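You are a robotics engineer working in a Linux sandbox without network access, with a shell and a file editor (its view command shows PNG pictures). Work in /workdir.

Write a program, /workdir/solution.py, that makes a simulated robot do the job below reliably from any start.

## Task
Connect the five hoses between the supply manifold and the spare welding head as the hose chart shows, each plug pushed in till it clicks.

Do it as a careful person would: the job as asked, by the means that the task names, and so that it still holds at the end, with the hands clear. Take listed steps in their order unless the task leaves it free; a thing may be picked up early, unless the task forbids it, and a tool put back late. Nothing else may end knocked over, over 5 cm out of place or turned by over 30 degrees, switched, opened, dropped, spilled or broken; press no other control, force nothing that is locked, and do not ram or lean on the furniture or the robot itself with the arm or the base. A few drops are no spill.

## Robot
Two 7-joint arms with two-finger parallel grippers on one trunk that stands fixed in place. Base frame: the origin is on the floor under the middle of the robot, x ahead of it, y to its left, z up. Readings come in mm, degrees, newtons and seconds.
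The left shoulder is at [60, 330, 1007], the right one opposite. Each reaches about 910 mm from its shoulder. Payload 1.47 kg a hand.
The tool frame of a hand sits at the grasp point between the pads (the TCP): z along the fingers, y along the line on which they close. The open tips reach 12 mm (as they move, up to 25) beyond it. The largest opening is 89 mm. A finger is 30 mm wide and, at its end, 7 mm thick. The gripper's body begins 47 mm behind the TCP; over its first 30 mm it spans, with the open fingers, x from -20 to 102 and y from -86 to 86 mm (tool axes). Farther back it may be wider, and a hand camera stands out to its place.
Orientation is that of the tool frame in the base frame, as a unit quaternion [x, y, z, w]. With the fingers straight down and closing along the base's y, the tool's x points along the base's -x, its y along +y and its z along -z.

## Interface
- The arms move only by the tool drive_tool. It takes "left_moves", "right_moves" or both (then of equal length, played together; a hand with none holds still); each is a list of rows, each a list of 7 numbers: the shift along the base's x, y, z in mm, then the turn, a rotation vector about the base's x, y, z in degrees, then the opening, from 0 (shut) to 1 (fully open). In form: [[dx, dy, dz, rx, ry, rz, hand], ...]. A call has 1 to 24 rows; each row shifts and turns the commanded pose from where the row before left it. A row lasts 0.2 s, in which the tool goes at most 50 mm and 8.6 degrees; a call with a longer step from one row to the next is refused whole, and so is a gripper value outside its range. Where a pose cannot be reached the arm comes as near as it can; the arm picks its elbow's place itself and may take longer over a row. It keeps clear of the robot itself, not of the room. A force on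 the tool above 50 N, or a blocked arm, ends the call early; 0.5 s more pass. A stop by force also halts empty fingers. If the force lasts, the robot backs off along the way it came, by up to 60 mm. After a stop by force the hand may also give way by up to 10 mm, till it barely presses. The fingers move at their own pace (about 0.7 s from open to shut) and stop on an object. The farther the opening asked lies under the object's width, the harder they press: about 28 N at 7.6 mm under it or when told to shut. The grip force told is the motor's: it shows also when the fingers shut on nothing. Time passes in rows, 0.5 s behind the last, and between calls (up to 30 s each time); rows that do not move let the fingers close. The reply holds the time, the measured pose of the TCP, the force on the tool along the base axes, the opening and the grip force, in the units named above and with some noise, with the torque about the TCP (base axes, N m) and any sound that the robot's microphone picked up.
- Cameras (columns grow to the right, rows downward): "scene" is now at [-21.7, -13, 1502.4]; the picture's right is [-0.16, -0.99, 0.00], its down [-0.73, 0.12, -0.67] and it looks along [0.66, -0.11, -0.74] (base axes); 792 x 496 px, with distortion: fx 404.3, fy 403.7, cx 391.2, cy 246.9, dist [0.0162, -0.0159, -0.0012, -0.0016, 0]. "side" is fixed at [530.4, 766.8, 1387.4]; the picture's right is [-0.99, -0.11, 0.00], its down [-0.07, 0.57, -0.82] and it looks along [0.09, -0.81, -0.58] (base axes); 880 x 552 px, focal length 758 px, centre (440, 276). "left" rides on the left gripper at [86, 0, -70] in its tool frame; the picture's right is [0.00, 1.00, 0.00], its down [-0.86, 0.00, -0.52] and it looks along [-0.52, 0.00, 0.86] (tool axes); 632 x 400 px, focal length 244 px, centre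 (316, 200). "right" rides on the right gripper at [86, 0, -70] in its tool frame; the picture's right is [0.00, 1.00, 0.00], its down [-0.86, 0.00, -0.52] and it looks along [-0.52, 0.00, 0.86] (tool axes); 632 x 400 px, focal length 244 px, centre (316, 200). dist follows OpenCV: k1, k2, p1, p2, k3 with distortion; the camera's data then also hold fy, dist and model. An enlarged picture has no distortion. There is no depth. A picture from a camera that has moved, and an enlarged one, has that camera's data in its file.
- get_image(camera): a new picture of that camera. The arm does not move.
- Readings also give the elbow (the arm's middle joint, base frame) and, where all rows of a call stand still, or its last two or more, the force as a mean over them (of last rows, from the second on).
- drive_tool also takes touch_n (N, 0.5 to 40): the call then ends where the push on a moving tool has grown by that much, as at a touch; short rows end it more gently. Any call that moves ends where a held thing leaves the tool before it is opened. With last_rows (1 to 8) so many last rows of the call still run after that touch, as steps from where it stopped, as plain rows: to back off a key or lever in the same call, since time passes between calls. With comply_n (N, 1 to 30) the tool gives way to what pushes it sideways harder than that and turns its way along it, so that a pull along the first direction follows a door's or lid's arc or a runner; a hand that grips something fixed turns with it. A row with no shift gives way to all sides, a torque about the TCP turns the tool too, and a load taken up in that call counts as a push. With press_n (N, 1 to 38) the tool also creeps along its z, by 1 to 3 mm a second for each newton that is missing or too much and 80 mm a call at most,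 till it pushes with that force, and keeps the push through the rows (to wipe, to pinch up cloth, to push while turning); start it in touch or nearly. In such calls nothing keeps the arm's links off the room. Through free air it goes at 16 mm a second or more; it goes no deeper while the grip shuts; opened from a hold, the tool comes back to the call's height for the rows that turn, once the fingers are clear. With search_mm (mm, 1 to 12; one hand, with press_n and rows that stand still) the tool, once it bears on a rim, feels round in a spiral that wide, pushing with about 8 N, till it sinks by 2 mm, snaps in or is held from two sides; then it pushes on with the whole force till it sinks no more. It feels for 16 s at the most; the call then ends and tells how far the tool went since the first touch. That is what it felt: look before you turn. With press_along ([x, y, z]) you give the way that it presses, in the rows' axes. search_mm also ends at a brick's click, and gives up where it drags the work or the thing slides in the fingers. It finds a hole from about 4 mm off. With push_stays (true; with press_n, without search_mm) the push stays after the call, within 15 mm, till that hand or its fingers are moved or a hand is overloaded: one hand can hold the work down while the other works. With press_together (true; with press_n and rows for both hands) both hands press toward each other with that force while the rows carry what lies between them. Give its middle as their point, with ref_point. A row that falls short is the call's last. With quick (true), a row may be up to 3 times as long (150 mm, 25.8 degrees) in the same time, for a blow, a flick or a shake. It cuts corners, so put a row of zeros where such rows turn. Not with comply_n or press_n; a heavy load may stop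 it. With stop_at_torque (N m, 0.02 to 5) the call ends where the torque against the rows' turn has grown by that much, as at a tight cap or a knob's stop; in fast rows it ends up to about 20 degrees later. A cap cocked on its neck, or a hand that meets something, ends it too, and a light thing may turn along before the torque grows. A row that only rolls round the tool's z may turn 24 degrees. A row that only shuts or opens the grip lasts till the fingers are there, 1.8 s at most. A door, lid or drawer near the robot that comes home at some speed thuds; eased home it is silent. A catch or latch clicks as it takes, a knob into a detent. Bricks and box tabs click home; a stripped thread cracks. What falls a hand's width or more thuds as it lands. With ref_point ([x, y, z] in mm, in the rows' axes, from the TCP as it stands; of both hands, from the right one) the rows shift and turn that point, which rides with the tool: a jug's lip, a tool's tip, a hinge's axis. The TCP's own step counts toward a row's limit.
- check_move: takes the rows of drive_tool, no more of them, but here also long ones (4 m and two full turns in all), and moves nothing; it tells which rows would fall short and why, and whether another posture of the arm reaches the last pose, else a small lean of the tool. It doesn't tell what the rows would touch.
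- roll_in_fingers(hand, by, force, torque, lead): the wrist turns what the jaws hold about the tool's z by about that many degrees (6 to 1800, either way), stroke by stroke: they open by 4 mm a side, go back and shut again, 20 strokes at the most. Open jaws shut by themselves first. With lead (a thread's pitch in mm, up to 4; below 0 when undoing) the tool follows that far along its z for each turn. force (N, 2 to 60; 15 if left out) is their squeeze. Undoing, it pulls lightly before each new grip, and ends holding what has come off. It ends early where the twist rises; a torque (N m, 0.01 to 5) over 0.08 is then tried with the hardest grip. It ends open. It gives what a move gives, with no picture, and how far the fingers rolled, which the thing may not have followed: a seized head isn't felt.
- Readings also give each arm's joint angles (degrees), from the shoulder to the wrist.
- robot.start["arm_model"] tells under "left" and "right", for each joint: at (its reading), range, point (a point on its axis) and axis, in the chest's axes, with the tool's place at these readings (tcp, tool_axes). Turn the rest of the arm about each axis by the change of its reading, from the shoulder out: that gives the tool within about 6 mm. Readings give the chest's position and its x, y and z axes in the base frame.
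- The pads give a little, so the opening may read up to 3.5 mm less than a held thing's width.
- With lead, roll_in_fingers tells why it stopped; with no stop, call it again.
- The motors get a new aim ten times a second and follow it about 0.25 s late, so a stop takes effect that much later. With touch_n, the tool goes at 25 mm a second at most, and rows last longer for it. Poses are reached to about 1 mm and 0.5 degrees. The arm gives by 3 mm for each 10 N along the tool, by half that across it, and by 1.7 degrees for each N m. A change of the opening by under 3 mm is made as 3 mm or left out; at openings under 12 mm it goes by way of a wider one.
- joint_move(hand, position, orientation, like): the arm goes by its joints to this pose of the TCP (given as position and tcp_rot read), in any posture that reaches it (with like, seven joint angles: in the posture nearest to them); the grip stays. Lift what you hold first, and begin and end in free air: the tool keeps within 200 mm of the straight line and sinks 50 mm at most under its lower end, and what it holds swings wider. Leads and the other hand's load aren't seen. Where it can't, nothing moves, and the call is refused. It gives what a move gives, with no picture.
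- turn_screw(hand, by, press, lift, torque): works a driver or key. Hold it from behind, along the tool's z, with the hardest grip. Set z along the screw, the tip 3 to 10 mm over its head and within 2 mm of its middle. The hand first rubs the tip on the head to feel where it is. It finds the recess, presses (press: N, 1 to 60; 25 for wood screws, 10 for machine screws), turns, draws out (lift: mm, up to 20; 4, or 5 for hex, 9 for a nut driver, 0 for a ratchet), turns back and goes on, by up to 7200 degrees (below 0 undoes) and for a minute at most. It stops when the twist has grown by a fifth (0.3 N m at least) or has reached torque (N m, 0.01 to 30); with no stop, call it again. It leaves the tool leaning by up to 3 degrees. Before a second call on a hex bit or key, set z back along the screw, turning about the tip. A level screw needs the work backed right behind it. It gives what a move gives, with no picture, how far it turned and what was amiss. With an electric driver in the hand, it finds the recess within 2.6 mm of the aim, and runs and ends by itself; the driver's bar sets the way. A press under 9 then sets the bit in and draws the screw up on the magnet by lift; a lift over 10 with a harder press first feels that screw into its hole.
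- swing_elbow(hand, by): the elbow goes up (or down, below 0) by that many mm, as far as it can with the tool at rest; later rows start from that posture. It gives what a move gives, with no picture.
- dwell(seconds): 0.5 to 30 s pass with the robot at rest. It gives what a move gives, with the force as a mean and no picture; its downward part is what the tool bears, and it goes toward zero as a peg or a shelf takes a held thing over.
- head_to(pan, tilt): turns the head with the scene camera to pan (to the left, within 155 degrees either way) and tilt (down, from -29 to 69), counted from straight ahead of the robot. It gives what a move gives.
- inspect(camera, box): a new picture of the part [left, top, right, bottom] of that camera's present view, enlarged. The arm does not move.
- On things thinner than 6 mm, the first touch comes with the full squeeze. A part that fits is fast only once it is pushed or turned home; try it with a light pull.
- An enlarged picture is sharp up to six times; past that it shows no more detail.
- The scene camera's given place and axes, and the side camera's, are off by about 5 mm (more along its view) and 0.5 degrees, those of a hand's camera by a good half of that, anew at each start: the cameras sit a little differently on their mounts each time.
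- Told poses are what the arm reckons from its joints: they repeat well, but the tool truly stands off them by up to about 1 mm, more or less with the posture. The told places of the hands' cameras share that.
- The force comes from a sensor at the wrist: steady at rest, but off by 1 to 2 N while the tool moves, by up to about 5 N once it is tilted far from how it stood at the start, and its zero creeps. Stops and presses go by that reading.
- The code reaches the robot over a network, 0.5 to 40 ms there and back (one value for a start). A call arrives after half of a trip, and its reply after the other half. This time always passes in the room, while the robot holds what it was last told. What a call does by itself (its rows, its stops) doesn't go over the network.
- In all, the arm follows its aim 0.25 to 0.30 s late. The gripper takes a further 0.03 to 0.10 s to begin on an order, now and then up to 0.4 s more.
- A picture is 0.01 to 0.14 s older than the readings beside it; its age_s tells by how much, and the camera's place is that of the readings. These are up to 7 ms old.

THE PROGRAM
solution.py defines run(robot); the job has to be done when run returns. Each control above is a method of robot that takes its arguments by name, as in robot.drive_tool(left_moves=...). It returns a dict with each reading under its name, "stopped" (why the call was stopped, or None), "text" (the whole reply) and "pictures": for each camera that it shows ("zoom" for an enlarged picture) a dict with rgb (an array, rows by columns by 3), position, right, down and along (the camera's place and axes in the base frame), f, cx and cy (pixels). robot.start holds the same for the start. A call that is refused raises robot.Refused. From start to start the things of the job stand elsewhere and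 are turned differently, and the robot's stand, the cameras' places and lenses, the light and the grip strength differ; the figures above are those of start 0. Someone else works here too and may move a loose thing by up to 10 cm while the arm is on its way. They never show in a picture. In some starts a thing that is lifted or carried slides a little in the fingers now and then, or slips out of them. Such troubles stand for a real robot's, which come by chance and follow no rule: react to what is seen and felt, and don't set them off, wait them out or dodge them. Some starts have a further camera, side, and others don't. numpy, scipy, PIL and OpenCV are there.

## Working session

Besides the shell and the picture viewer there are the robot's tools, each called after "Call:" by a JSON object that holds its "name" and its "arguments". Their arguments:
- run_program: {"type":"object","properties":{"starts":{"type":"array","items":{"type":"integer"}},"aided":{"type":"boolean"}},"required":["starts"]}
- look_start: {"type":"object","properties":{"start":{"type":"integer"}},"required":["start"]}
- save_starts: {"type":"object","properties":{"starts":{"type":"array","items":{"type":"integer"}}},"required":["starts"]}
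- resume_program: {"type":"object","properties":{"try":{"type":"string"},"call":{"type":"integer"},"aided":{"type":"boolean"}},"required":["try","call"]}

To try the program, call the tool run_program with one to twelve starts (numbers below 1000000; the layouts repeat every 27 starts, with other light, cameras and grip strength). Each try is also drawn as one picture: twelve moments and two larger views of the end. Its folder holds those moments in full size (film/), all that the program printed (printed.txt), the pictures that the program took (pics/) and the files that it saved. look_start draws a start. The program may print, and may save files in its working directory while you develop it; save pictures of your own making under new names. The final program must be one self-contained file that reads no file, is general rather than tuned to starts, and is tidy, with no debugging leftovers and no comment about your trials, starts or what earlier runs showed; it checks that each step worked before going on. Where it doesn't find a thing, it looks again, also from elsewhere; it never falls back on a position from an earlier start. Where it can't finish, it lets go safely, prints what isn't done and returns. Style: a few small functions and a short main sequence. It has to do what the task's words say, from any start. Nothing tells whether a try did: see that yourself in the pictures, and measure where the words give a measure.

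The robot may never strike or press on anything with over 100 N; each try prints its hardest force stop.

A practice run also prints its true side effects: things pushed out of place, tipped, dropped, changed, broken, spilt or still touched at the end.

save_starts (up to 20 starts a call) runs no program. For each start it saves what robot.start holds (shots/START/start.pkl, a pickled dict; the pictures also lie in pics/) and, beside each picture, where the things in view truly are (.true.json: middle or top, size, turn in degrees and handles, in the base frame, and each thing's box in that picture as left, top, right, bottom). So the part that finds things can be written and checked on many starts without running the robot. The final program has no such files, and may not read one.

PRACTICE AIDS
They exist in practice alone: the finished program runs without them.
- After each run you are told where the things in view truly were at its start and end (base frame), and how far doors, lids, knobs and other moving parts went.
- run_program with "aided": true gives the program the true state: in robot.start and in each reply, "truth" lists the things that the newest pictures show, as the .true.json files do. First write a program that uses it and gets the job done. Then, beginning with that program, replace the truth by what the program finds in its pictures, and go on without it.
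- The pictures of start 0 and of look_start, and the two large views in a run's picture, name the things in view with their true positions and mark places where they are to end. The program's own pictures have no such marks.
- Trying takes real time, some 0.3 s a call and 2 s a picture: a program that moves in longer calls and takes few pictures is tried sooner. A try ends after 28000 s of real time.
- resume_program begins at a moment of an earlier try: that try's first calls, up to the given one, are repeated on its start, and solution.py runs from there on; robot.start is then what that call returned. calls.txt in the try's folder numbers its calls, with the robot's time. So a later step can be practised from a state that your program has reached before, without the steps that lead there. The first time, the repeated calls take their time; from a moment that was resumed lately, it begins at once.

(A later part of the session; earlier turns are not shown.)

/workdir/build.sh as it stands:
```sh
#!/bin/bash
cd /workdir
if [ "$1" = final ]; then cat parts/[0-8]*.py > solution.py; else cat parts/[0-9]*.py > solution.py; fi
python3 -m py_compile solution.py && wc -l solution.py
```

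View /workdir/tmp/a.png

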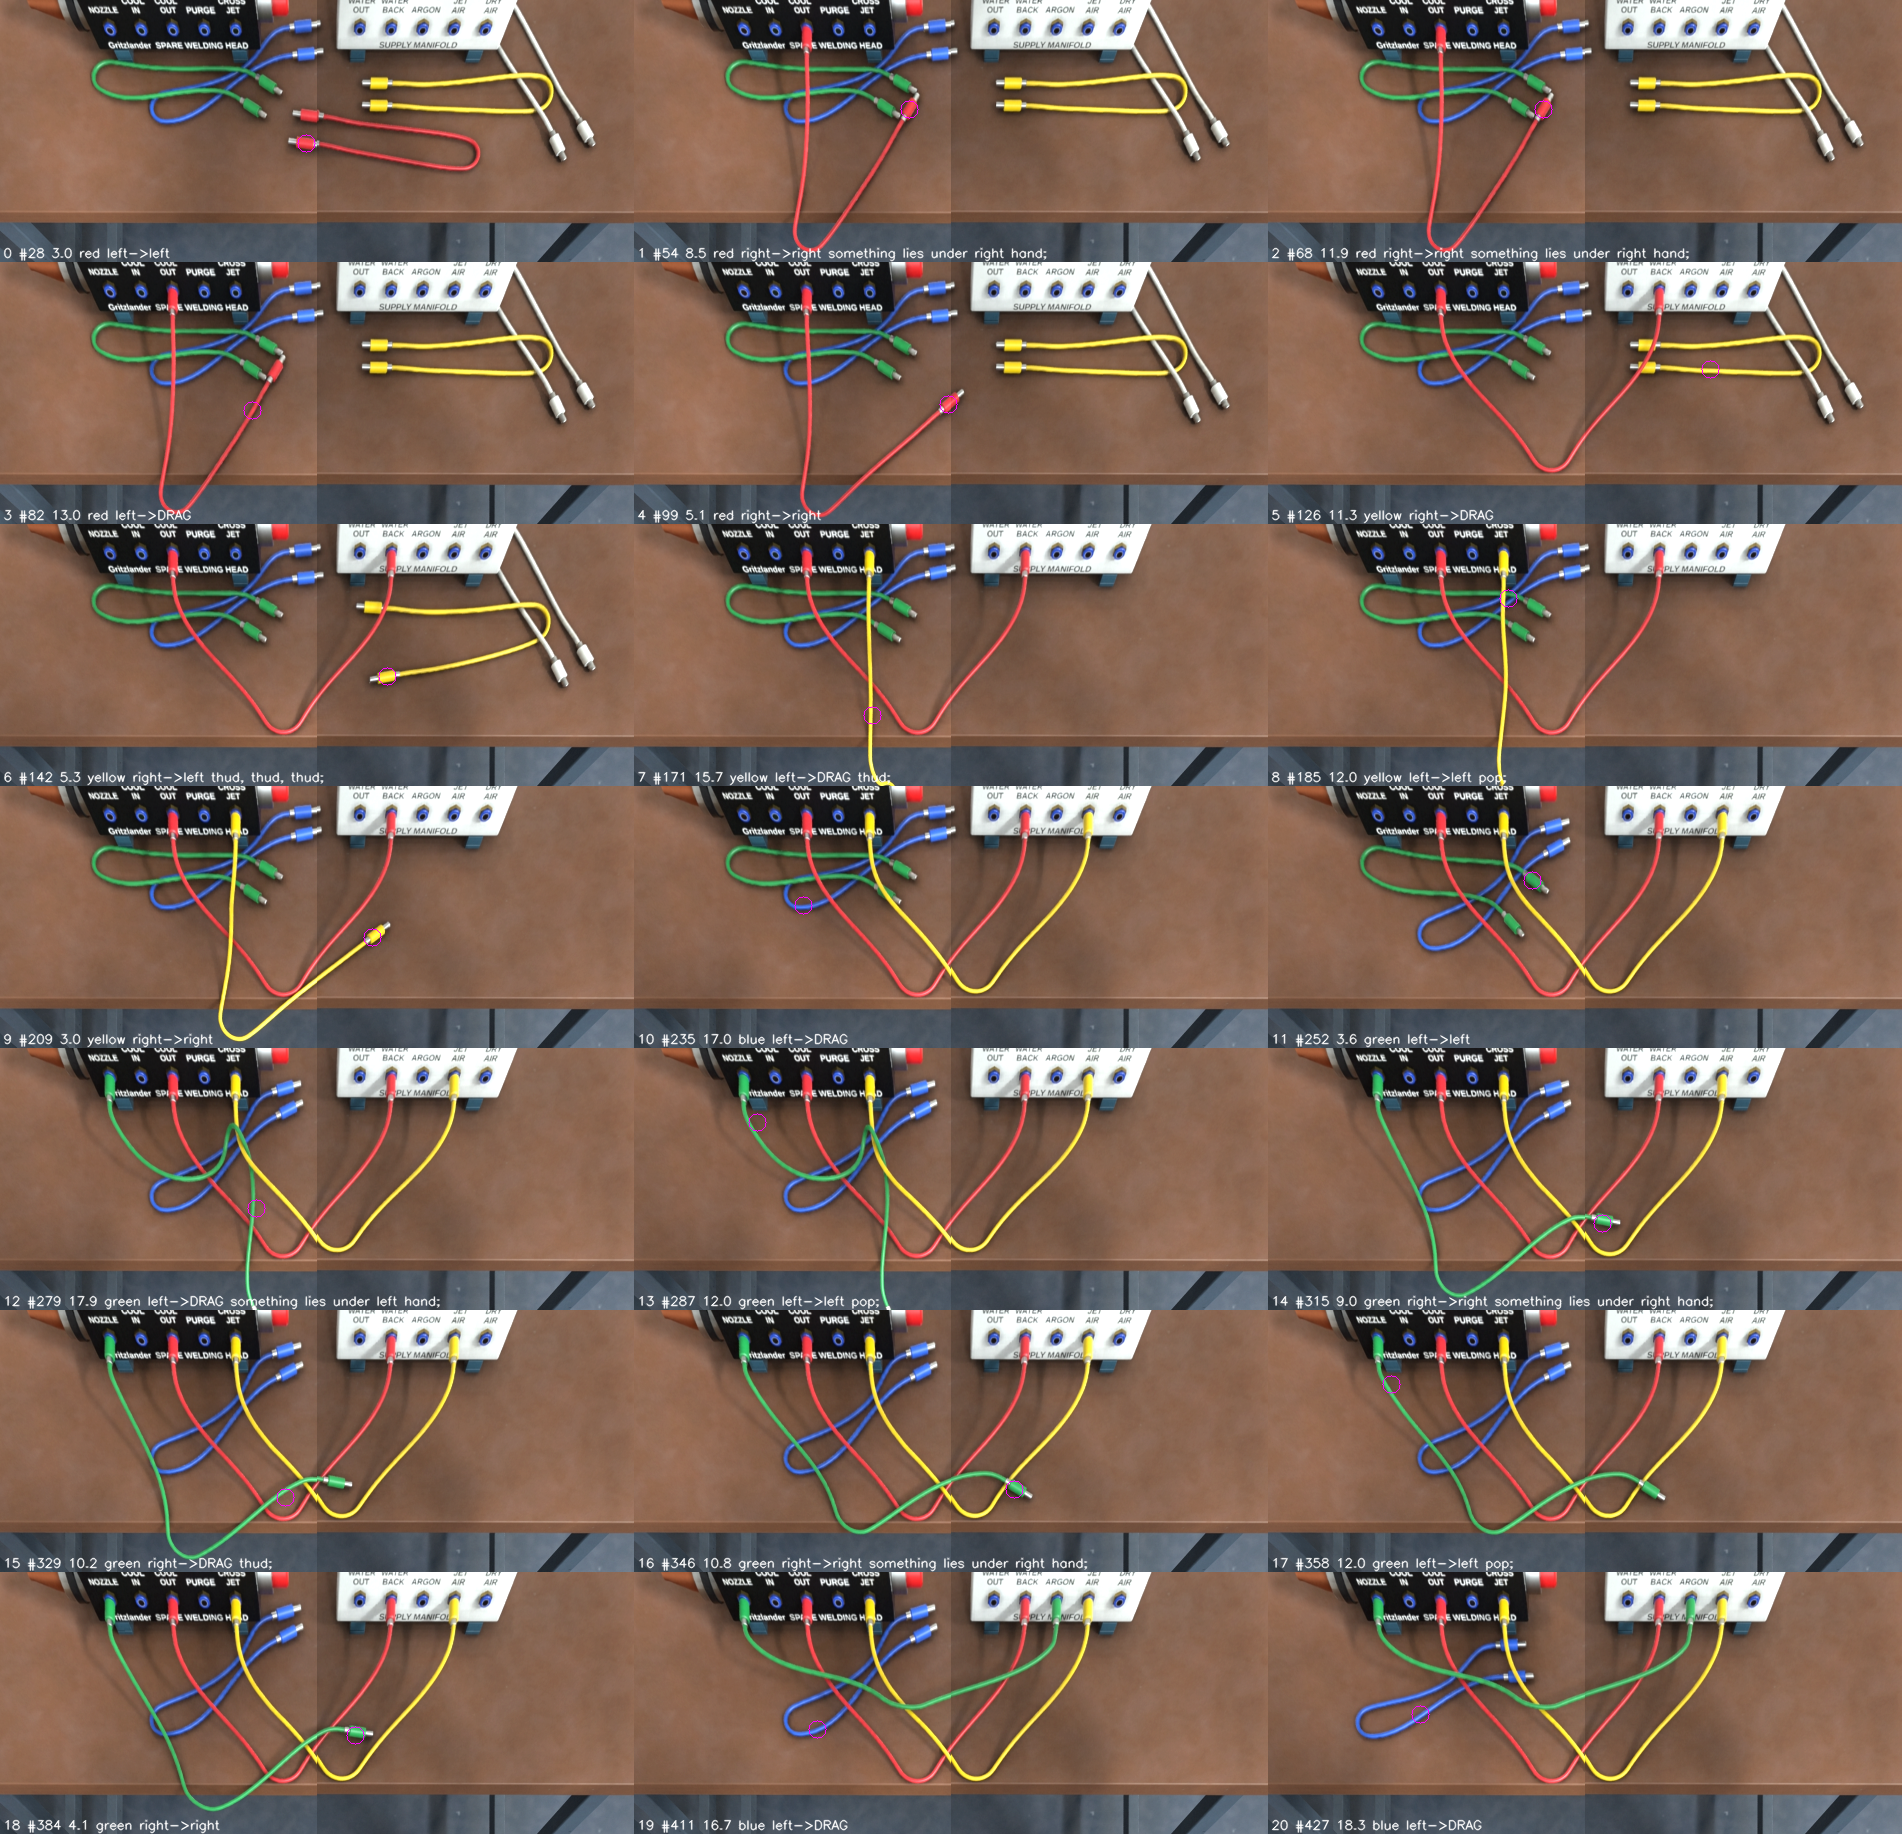

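```bash
cd /workdir && rm -f tmp/a.png; python3 tmp/seq.py 023_start3 0 22; cp tmp/a.png tmp/b.png; python3 tmp/seq.py 023_start4 0 22
```

```text
(no output)
```

View /workdir/tmp/b.png

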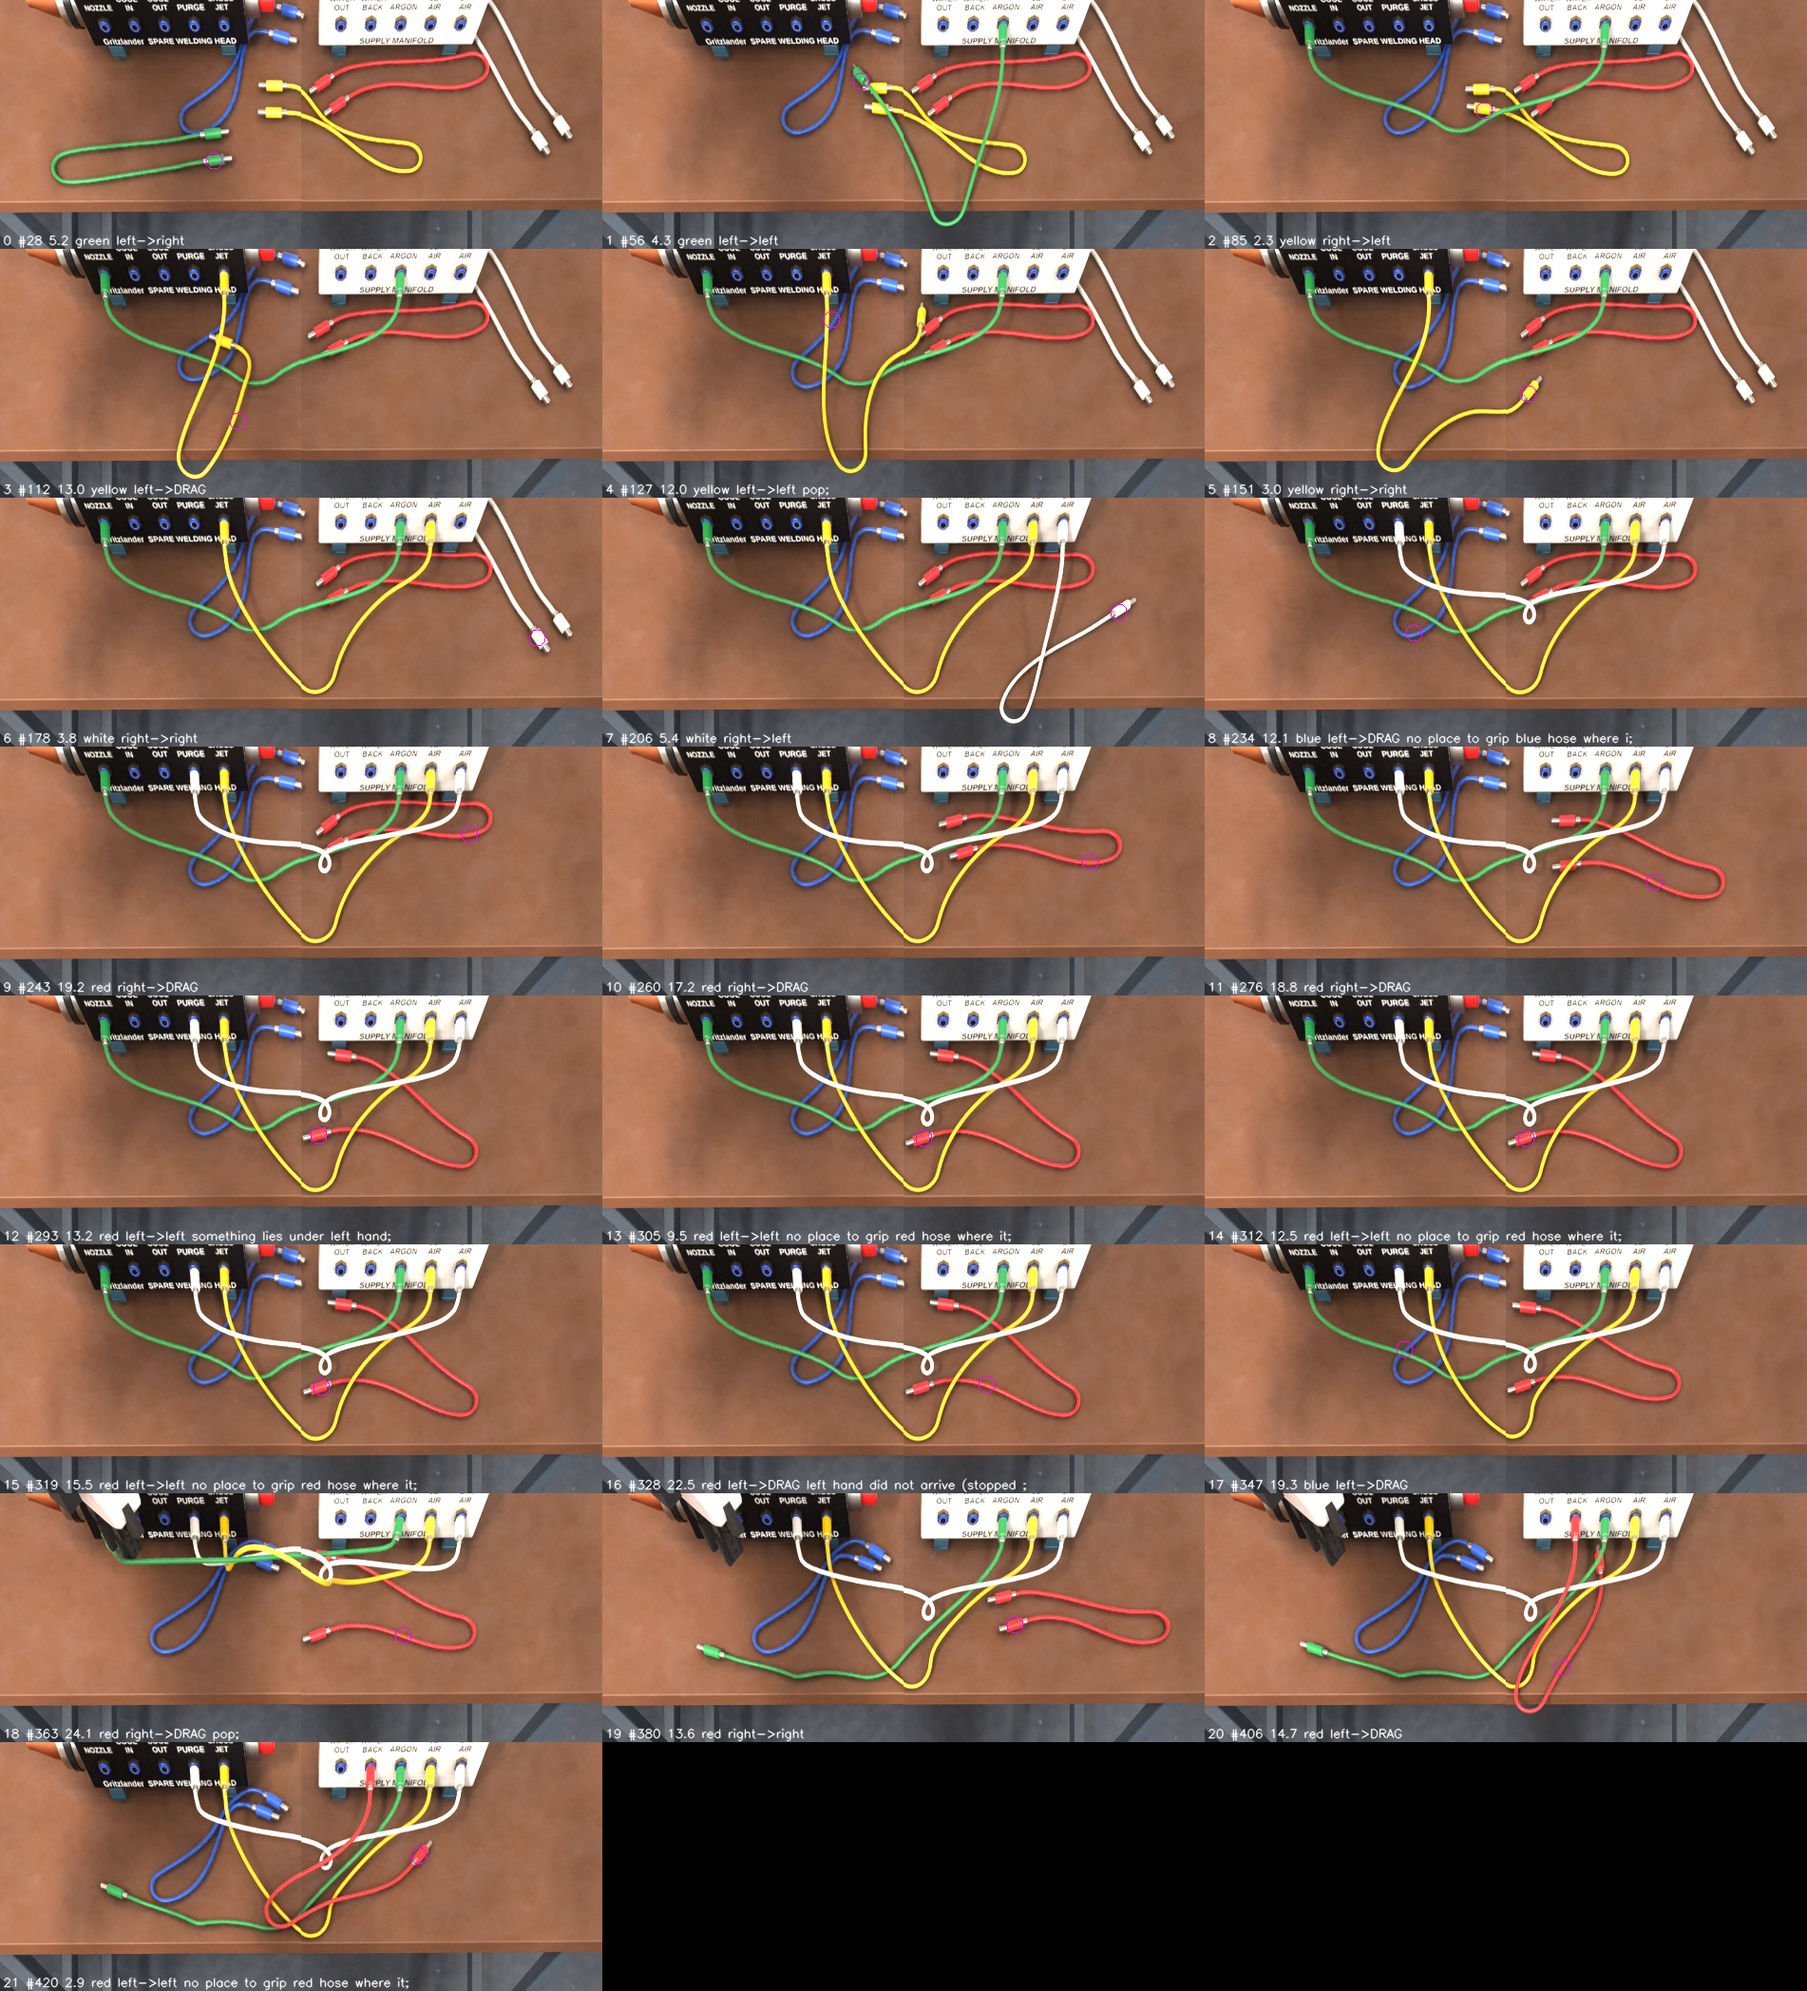

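View /workdir/tmp/a.png

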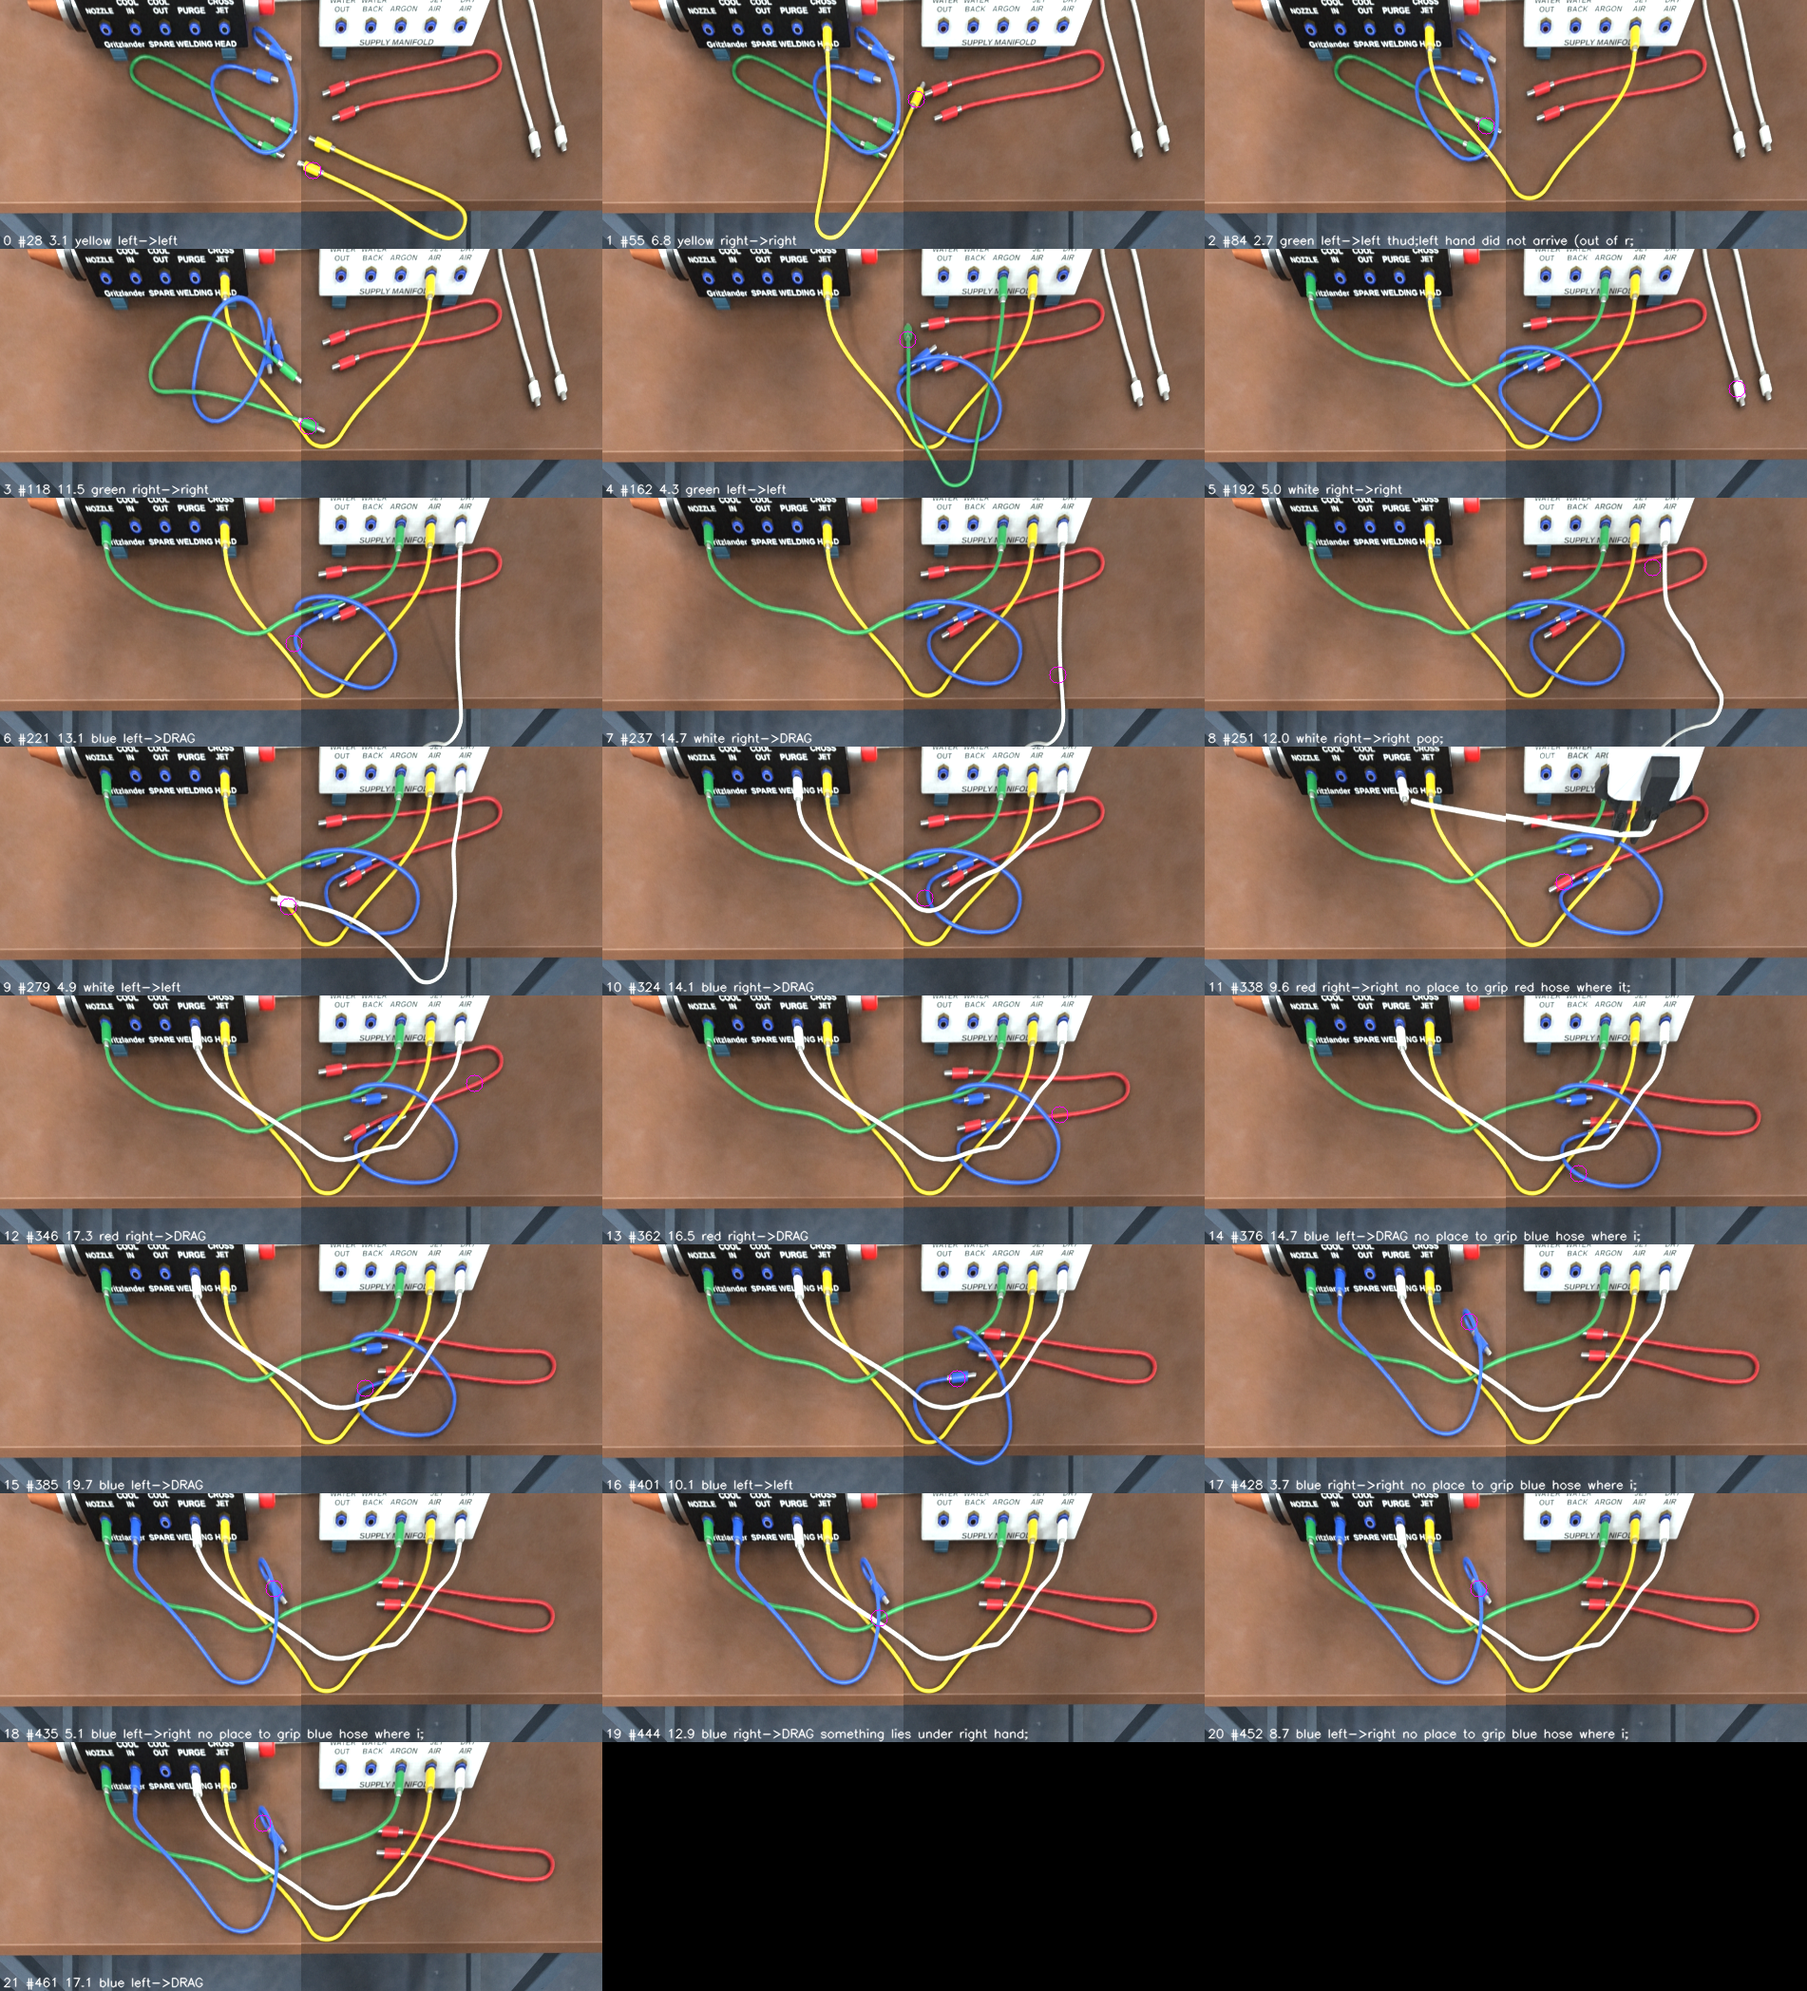

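```bash
cd /workdir && ./build.sh && cat >> solution.py <<'E'
MAX_TRIES = 1
def work_on(*a): pass
E
grep -h 'hardest at\|passed its limit' runs/023_start{3,4,7}/log.txt | grep 'passed its limit' | cut -c1-150; grep -B4 -m1 'passed its limit' runs/023_start4/log.txt | cut -c1-200
```

```text
877 solution.py
      .227 t557 r n10 d[0. 0. 0.] P30 -> [707.1, 162.8, 815.8] F[-3.9, -1.6, 2.0] gap13.5 q[23, 80, 39, 30, -21, 53, 36] ['heard: snap', 'stops so far
      .359 t808 l n10 d[-274.9  234.1  107.3] -> [608.4, 253.5, 892.6] F[22.7, -7.2, -18.4] gap23.7 q[-36, 25, 49, 108, -22, 53, -18] ['stops so far: 
      .336 t792 r n10 d[-221.8 -308.9  104.7] -> [559.9, -174.6, 894.1] F[25.8, 15.5, -21.7] gap24.0 q[-21, 15, 41, 115, -12, 50, 25] ['stops so far: 
      .264 t596 r n11 d[-233.5 -315.5  106. ] -> [570.2, -174.4, 896.3] F[29.1, 6.3, -19.7] gap22.8 q[-121, -19, 134, 112, 18, 52, -25] ['stops so far
      .332 t786 r n2 d[ -2.2  -2.9 -15.5] T7 -> [555.2, -170.4, 776.8] F[4.2, 6.6, 0.6] gap4.8 q[-15, 30, 34, 116, -26, 40, 36] 
      .333 t788 r n1 d[0. 0. 0.] -> [557.2, -168.3, 778.4] F[3.8, 5.1, 0.2] gap24.8 q[-15, 30, 34, 116, -26, 40, 36] 
      .334 t790 r n9 d[-1.  -0.8 80. ] -> [555.6, -171.8, 854.7] F[10.4, 7.9, -4.2] gap24.8 q[-18, 21, 39, 115, -17, 49, 30] 
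      .335 t791 r n2 d[ 0.   0.  45.3] -> [561.8, -171.1, 895.3] F[30.8, 13.4, -19.3] gap24.4 q[-20, 17, 40, 112, -14, 54, 27] 
      .336 t792 r n10 d[-221.8 -308.9  104.7] -> [559.9, -174.6, 894.1] F[25.8, 15.5, -21.7] gap24.0 q[-21, 15, 41, 115, -12, 50, 25] ['stops so far: 1, the hardest at 91 N', 'stopped in row 2 (right 
```

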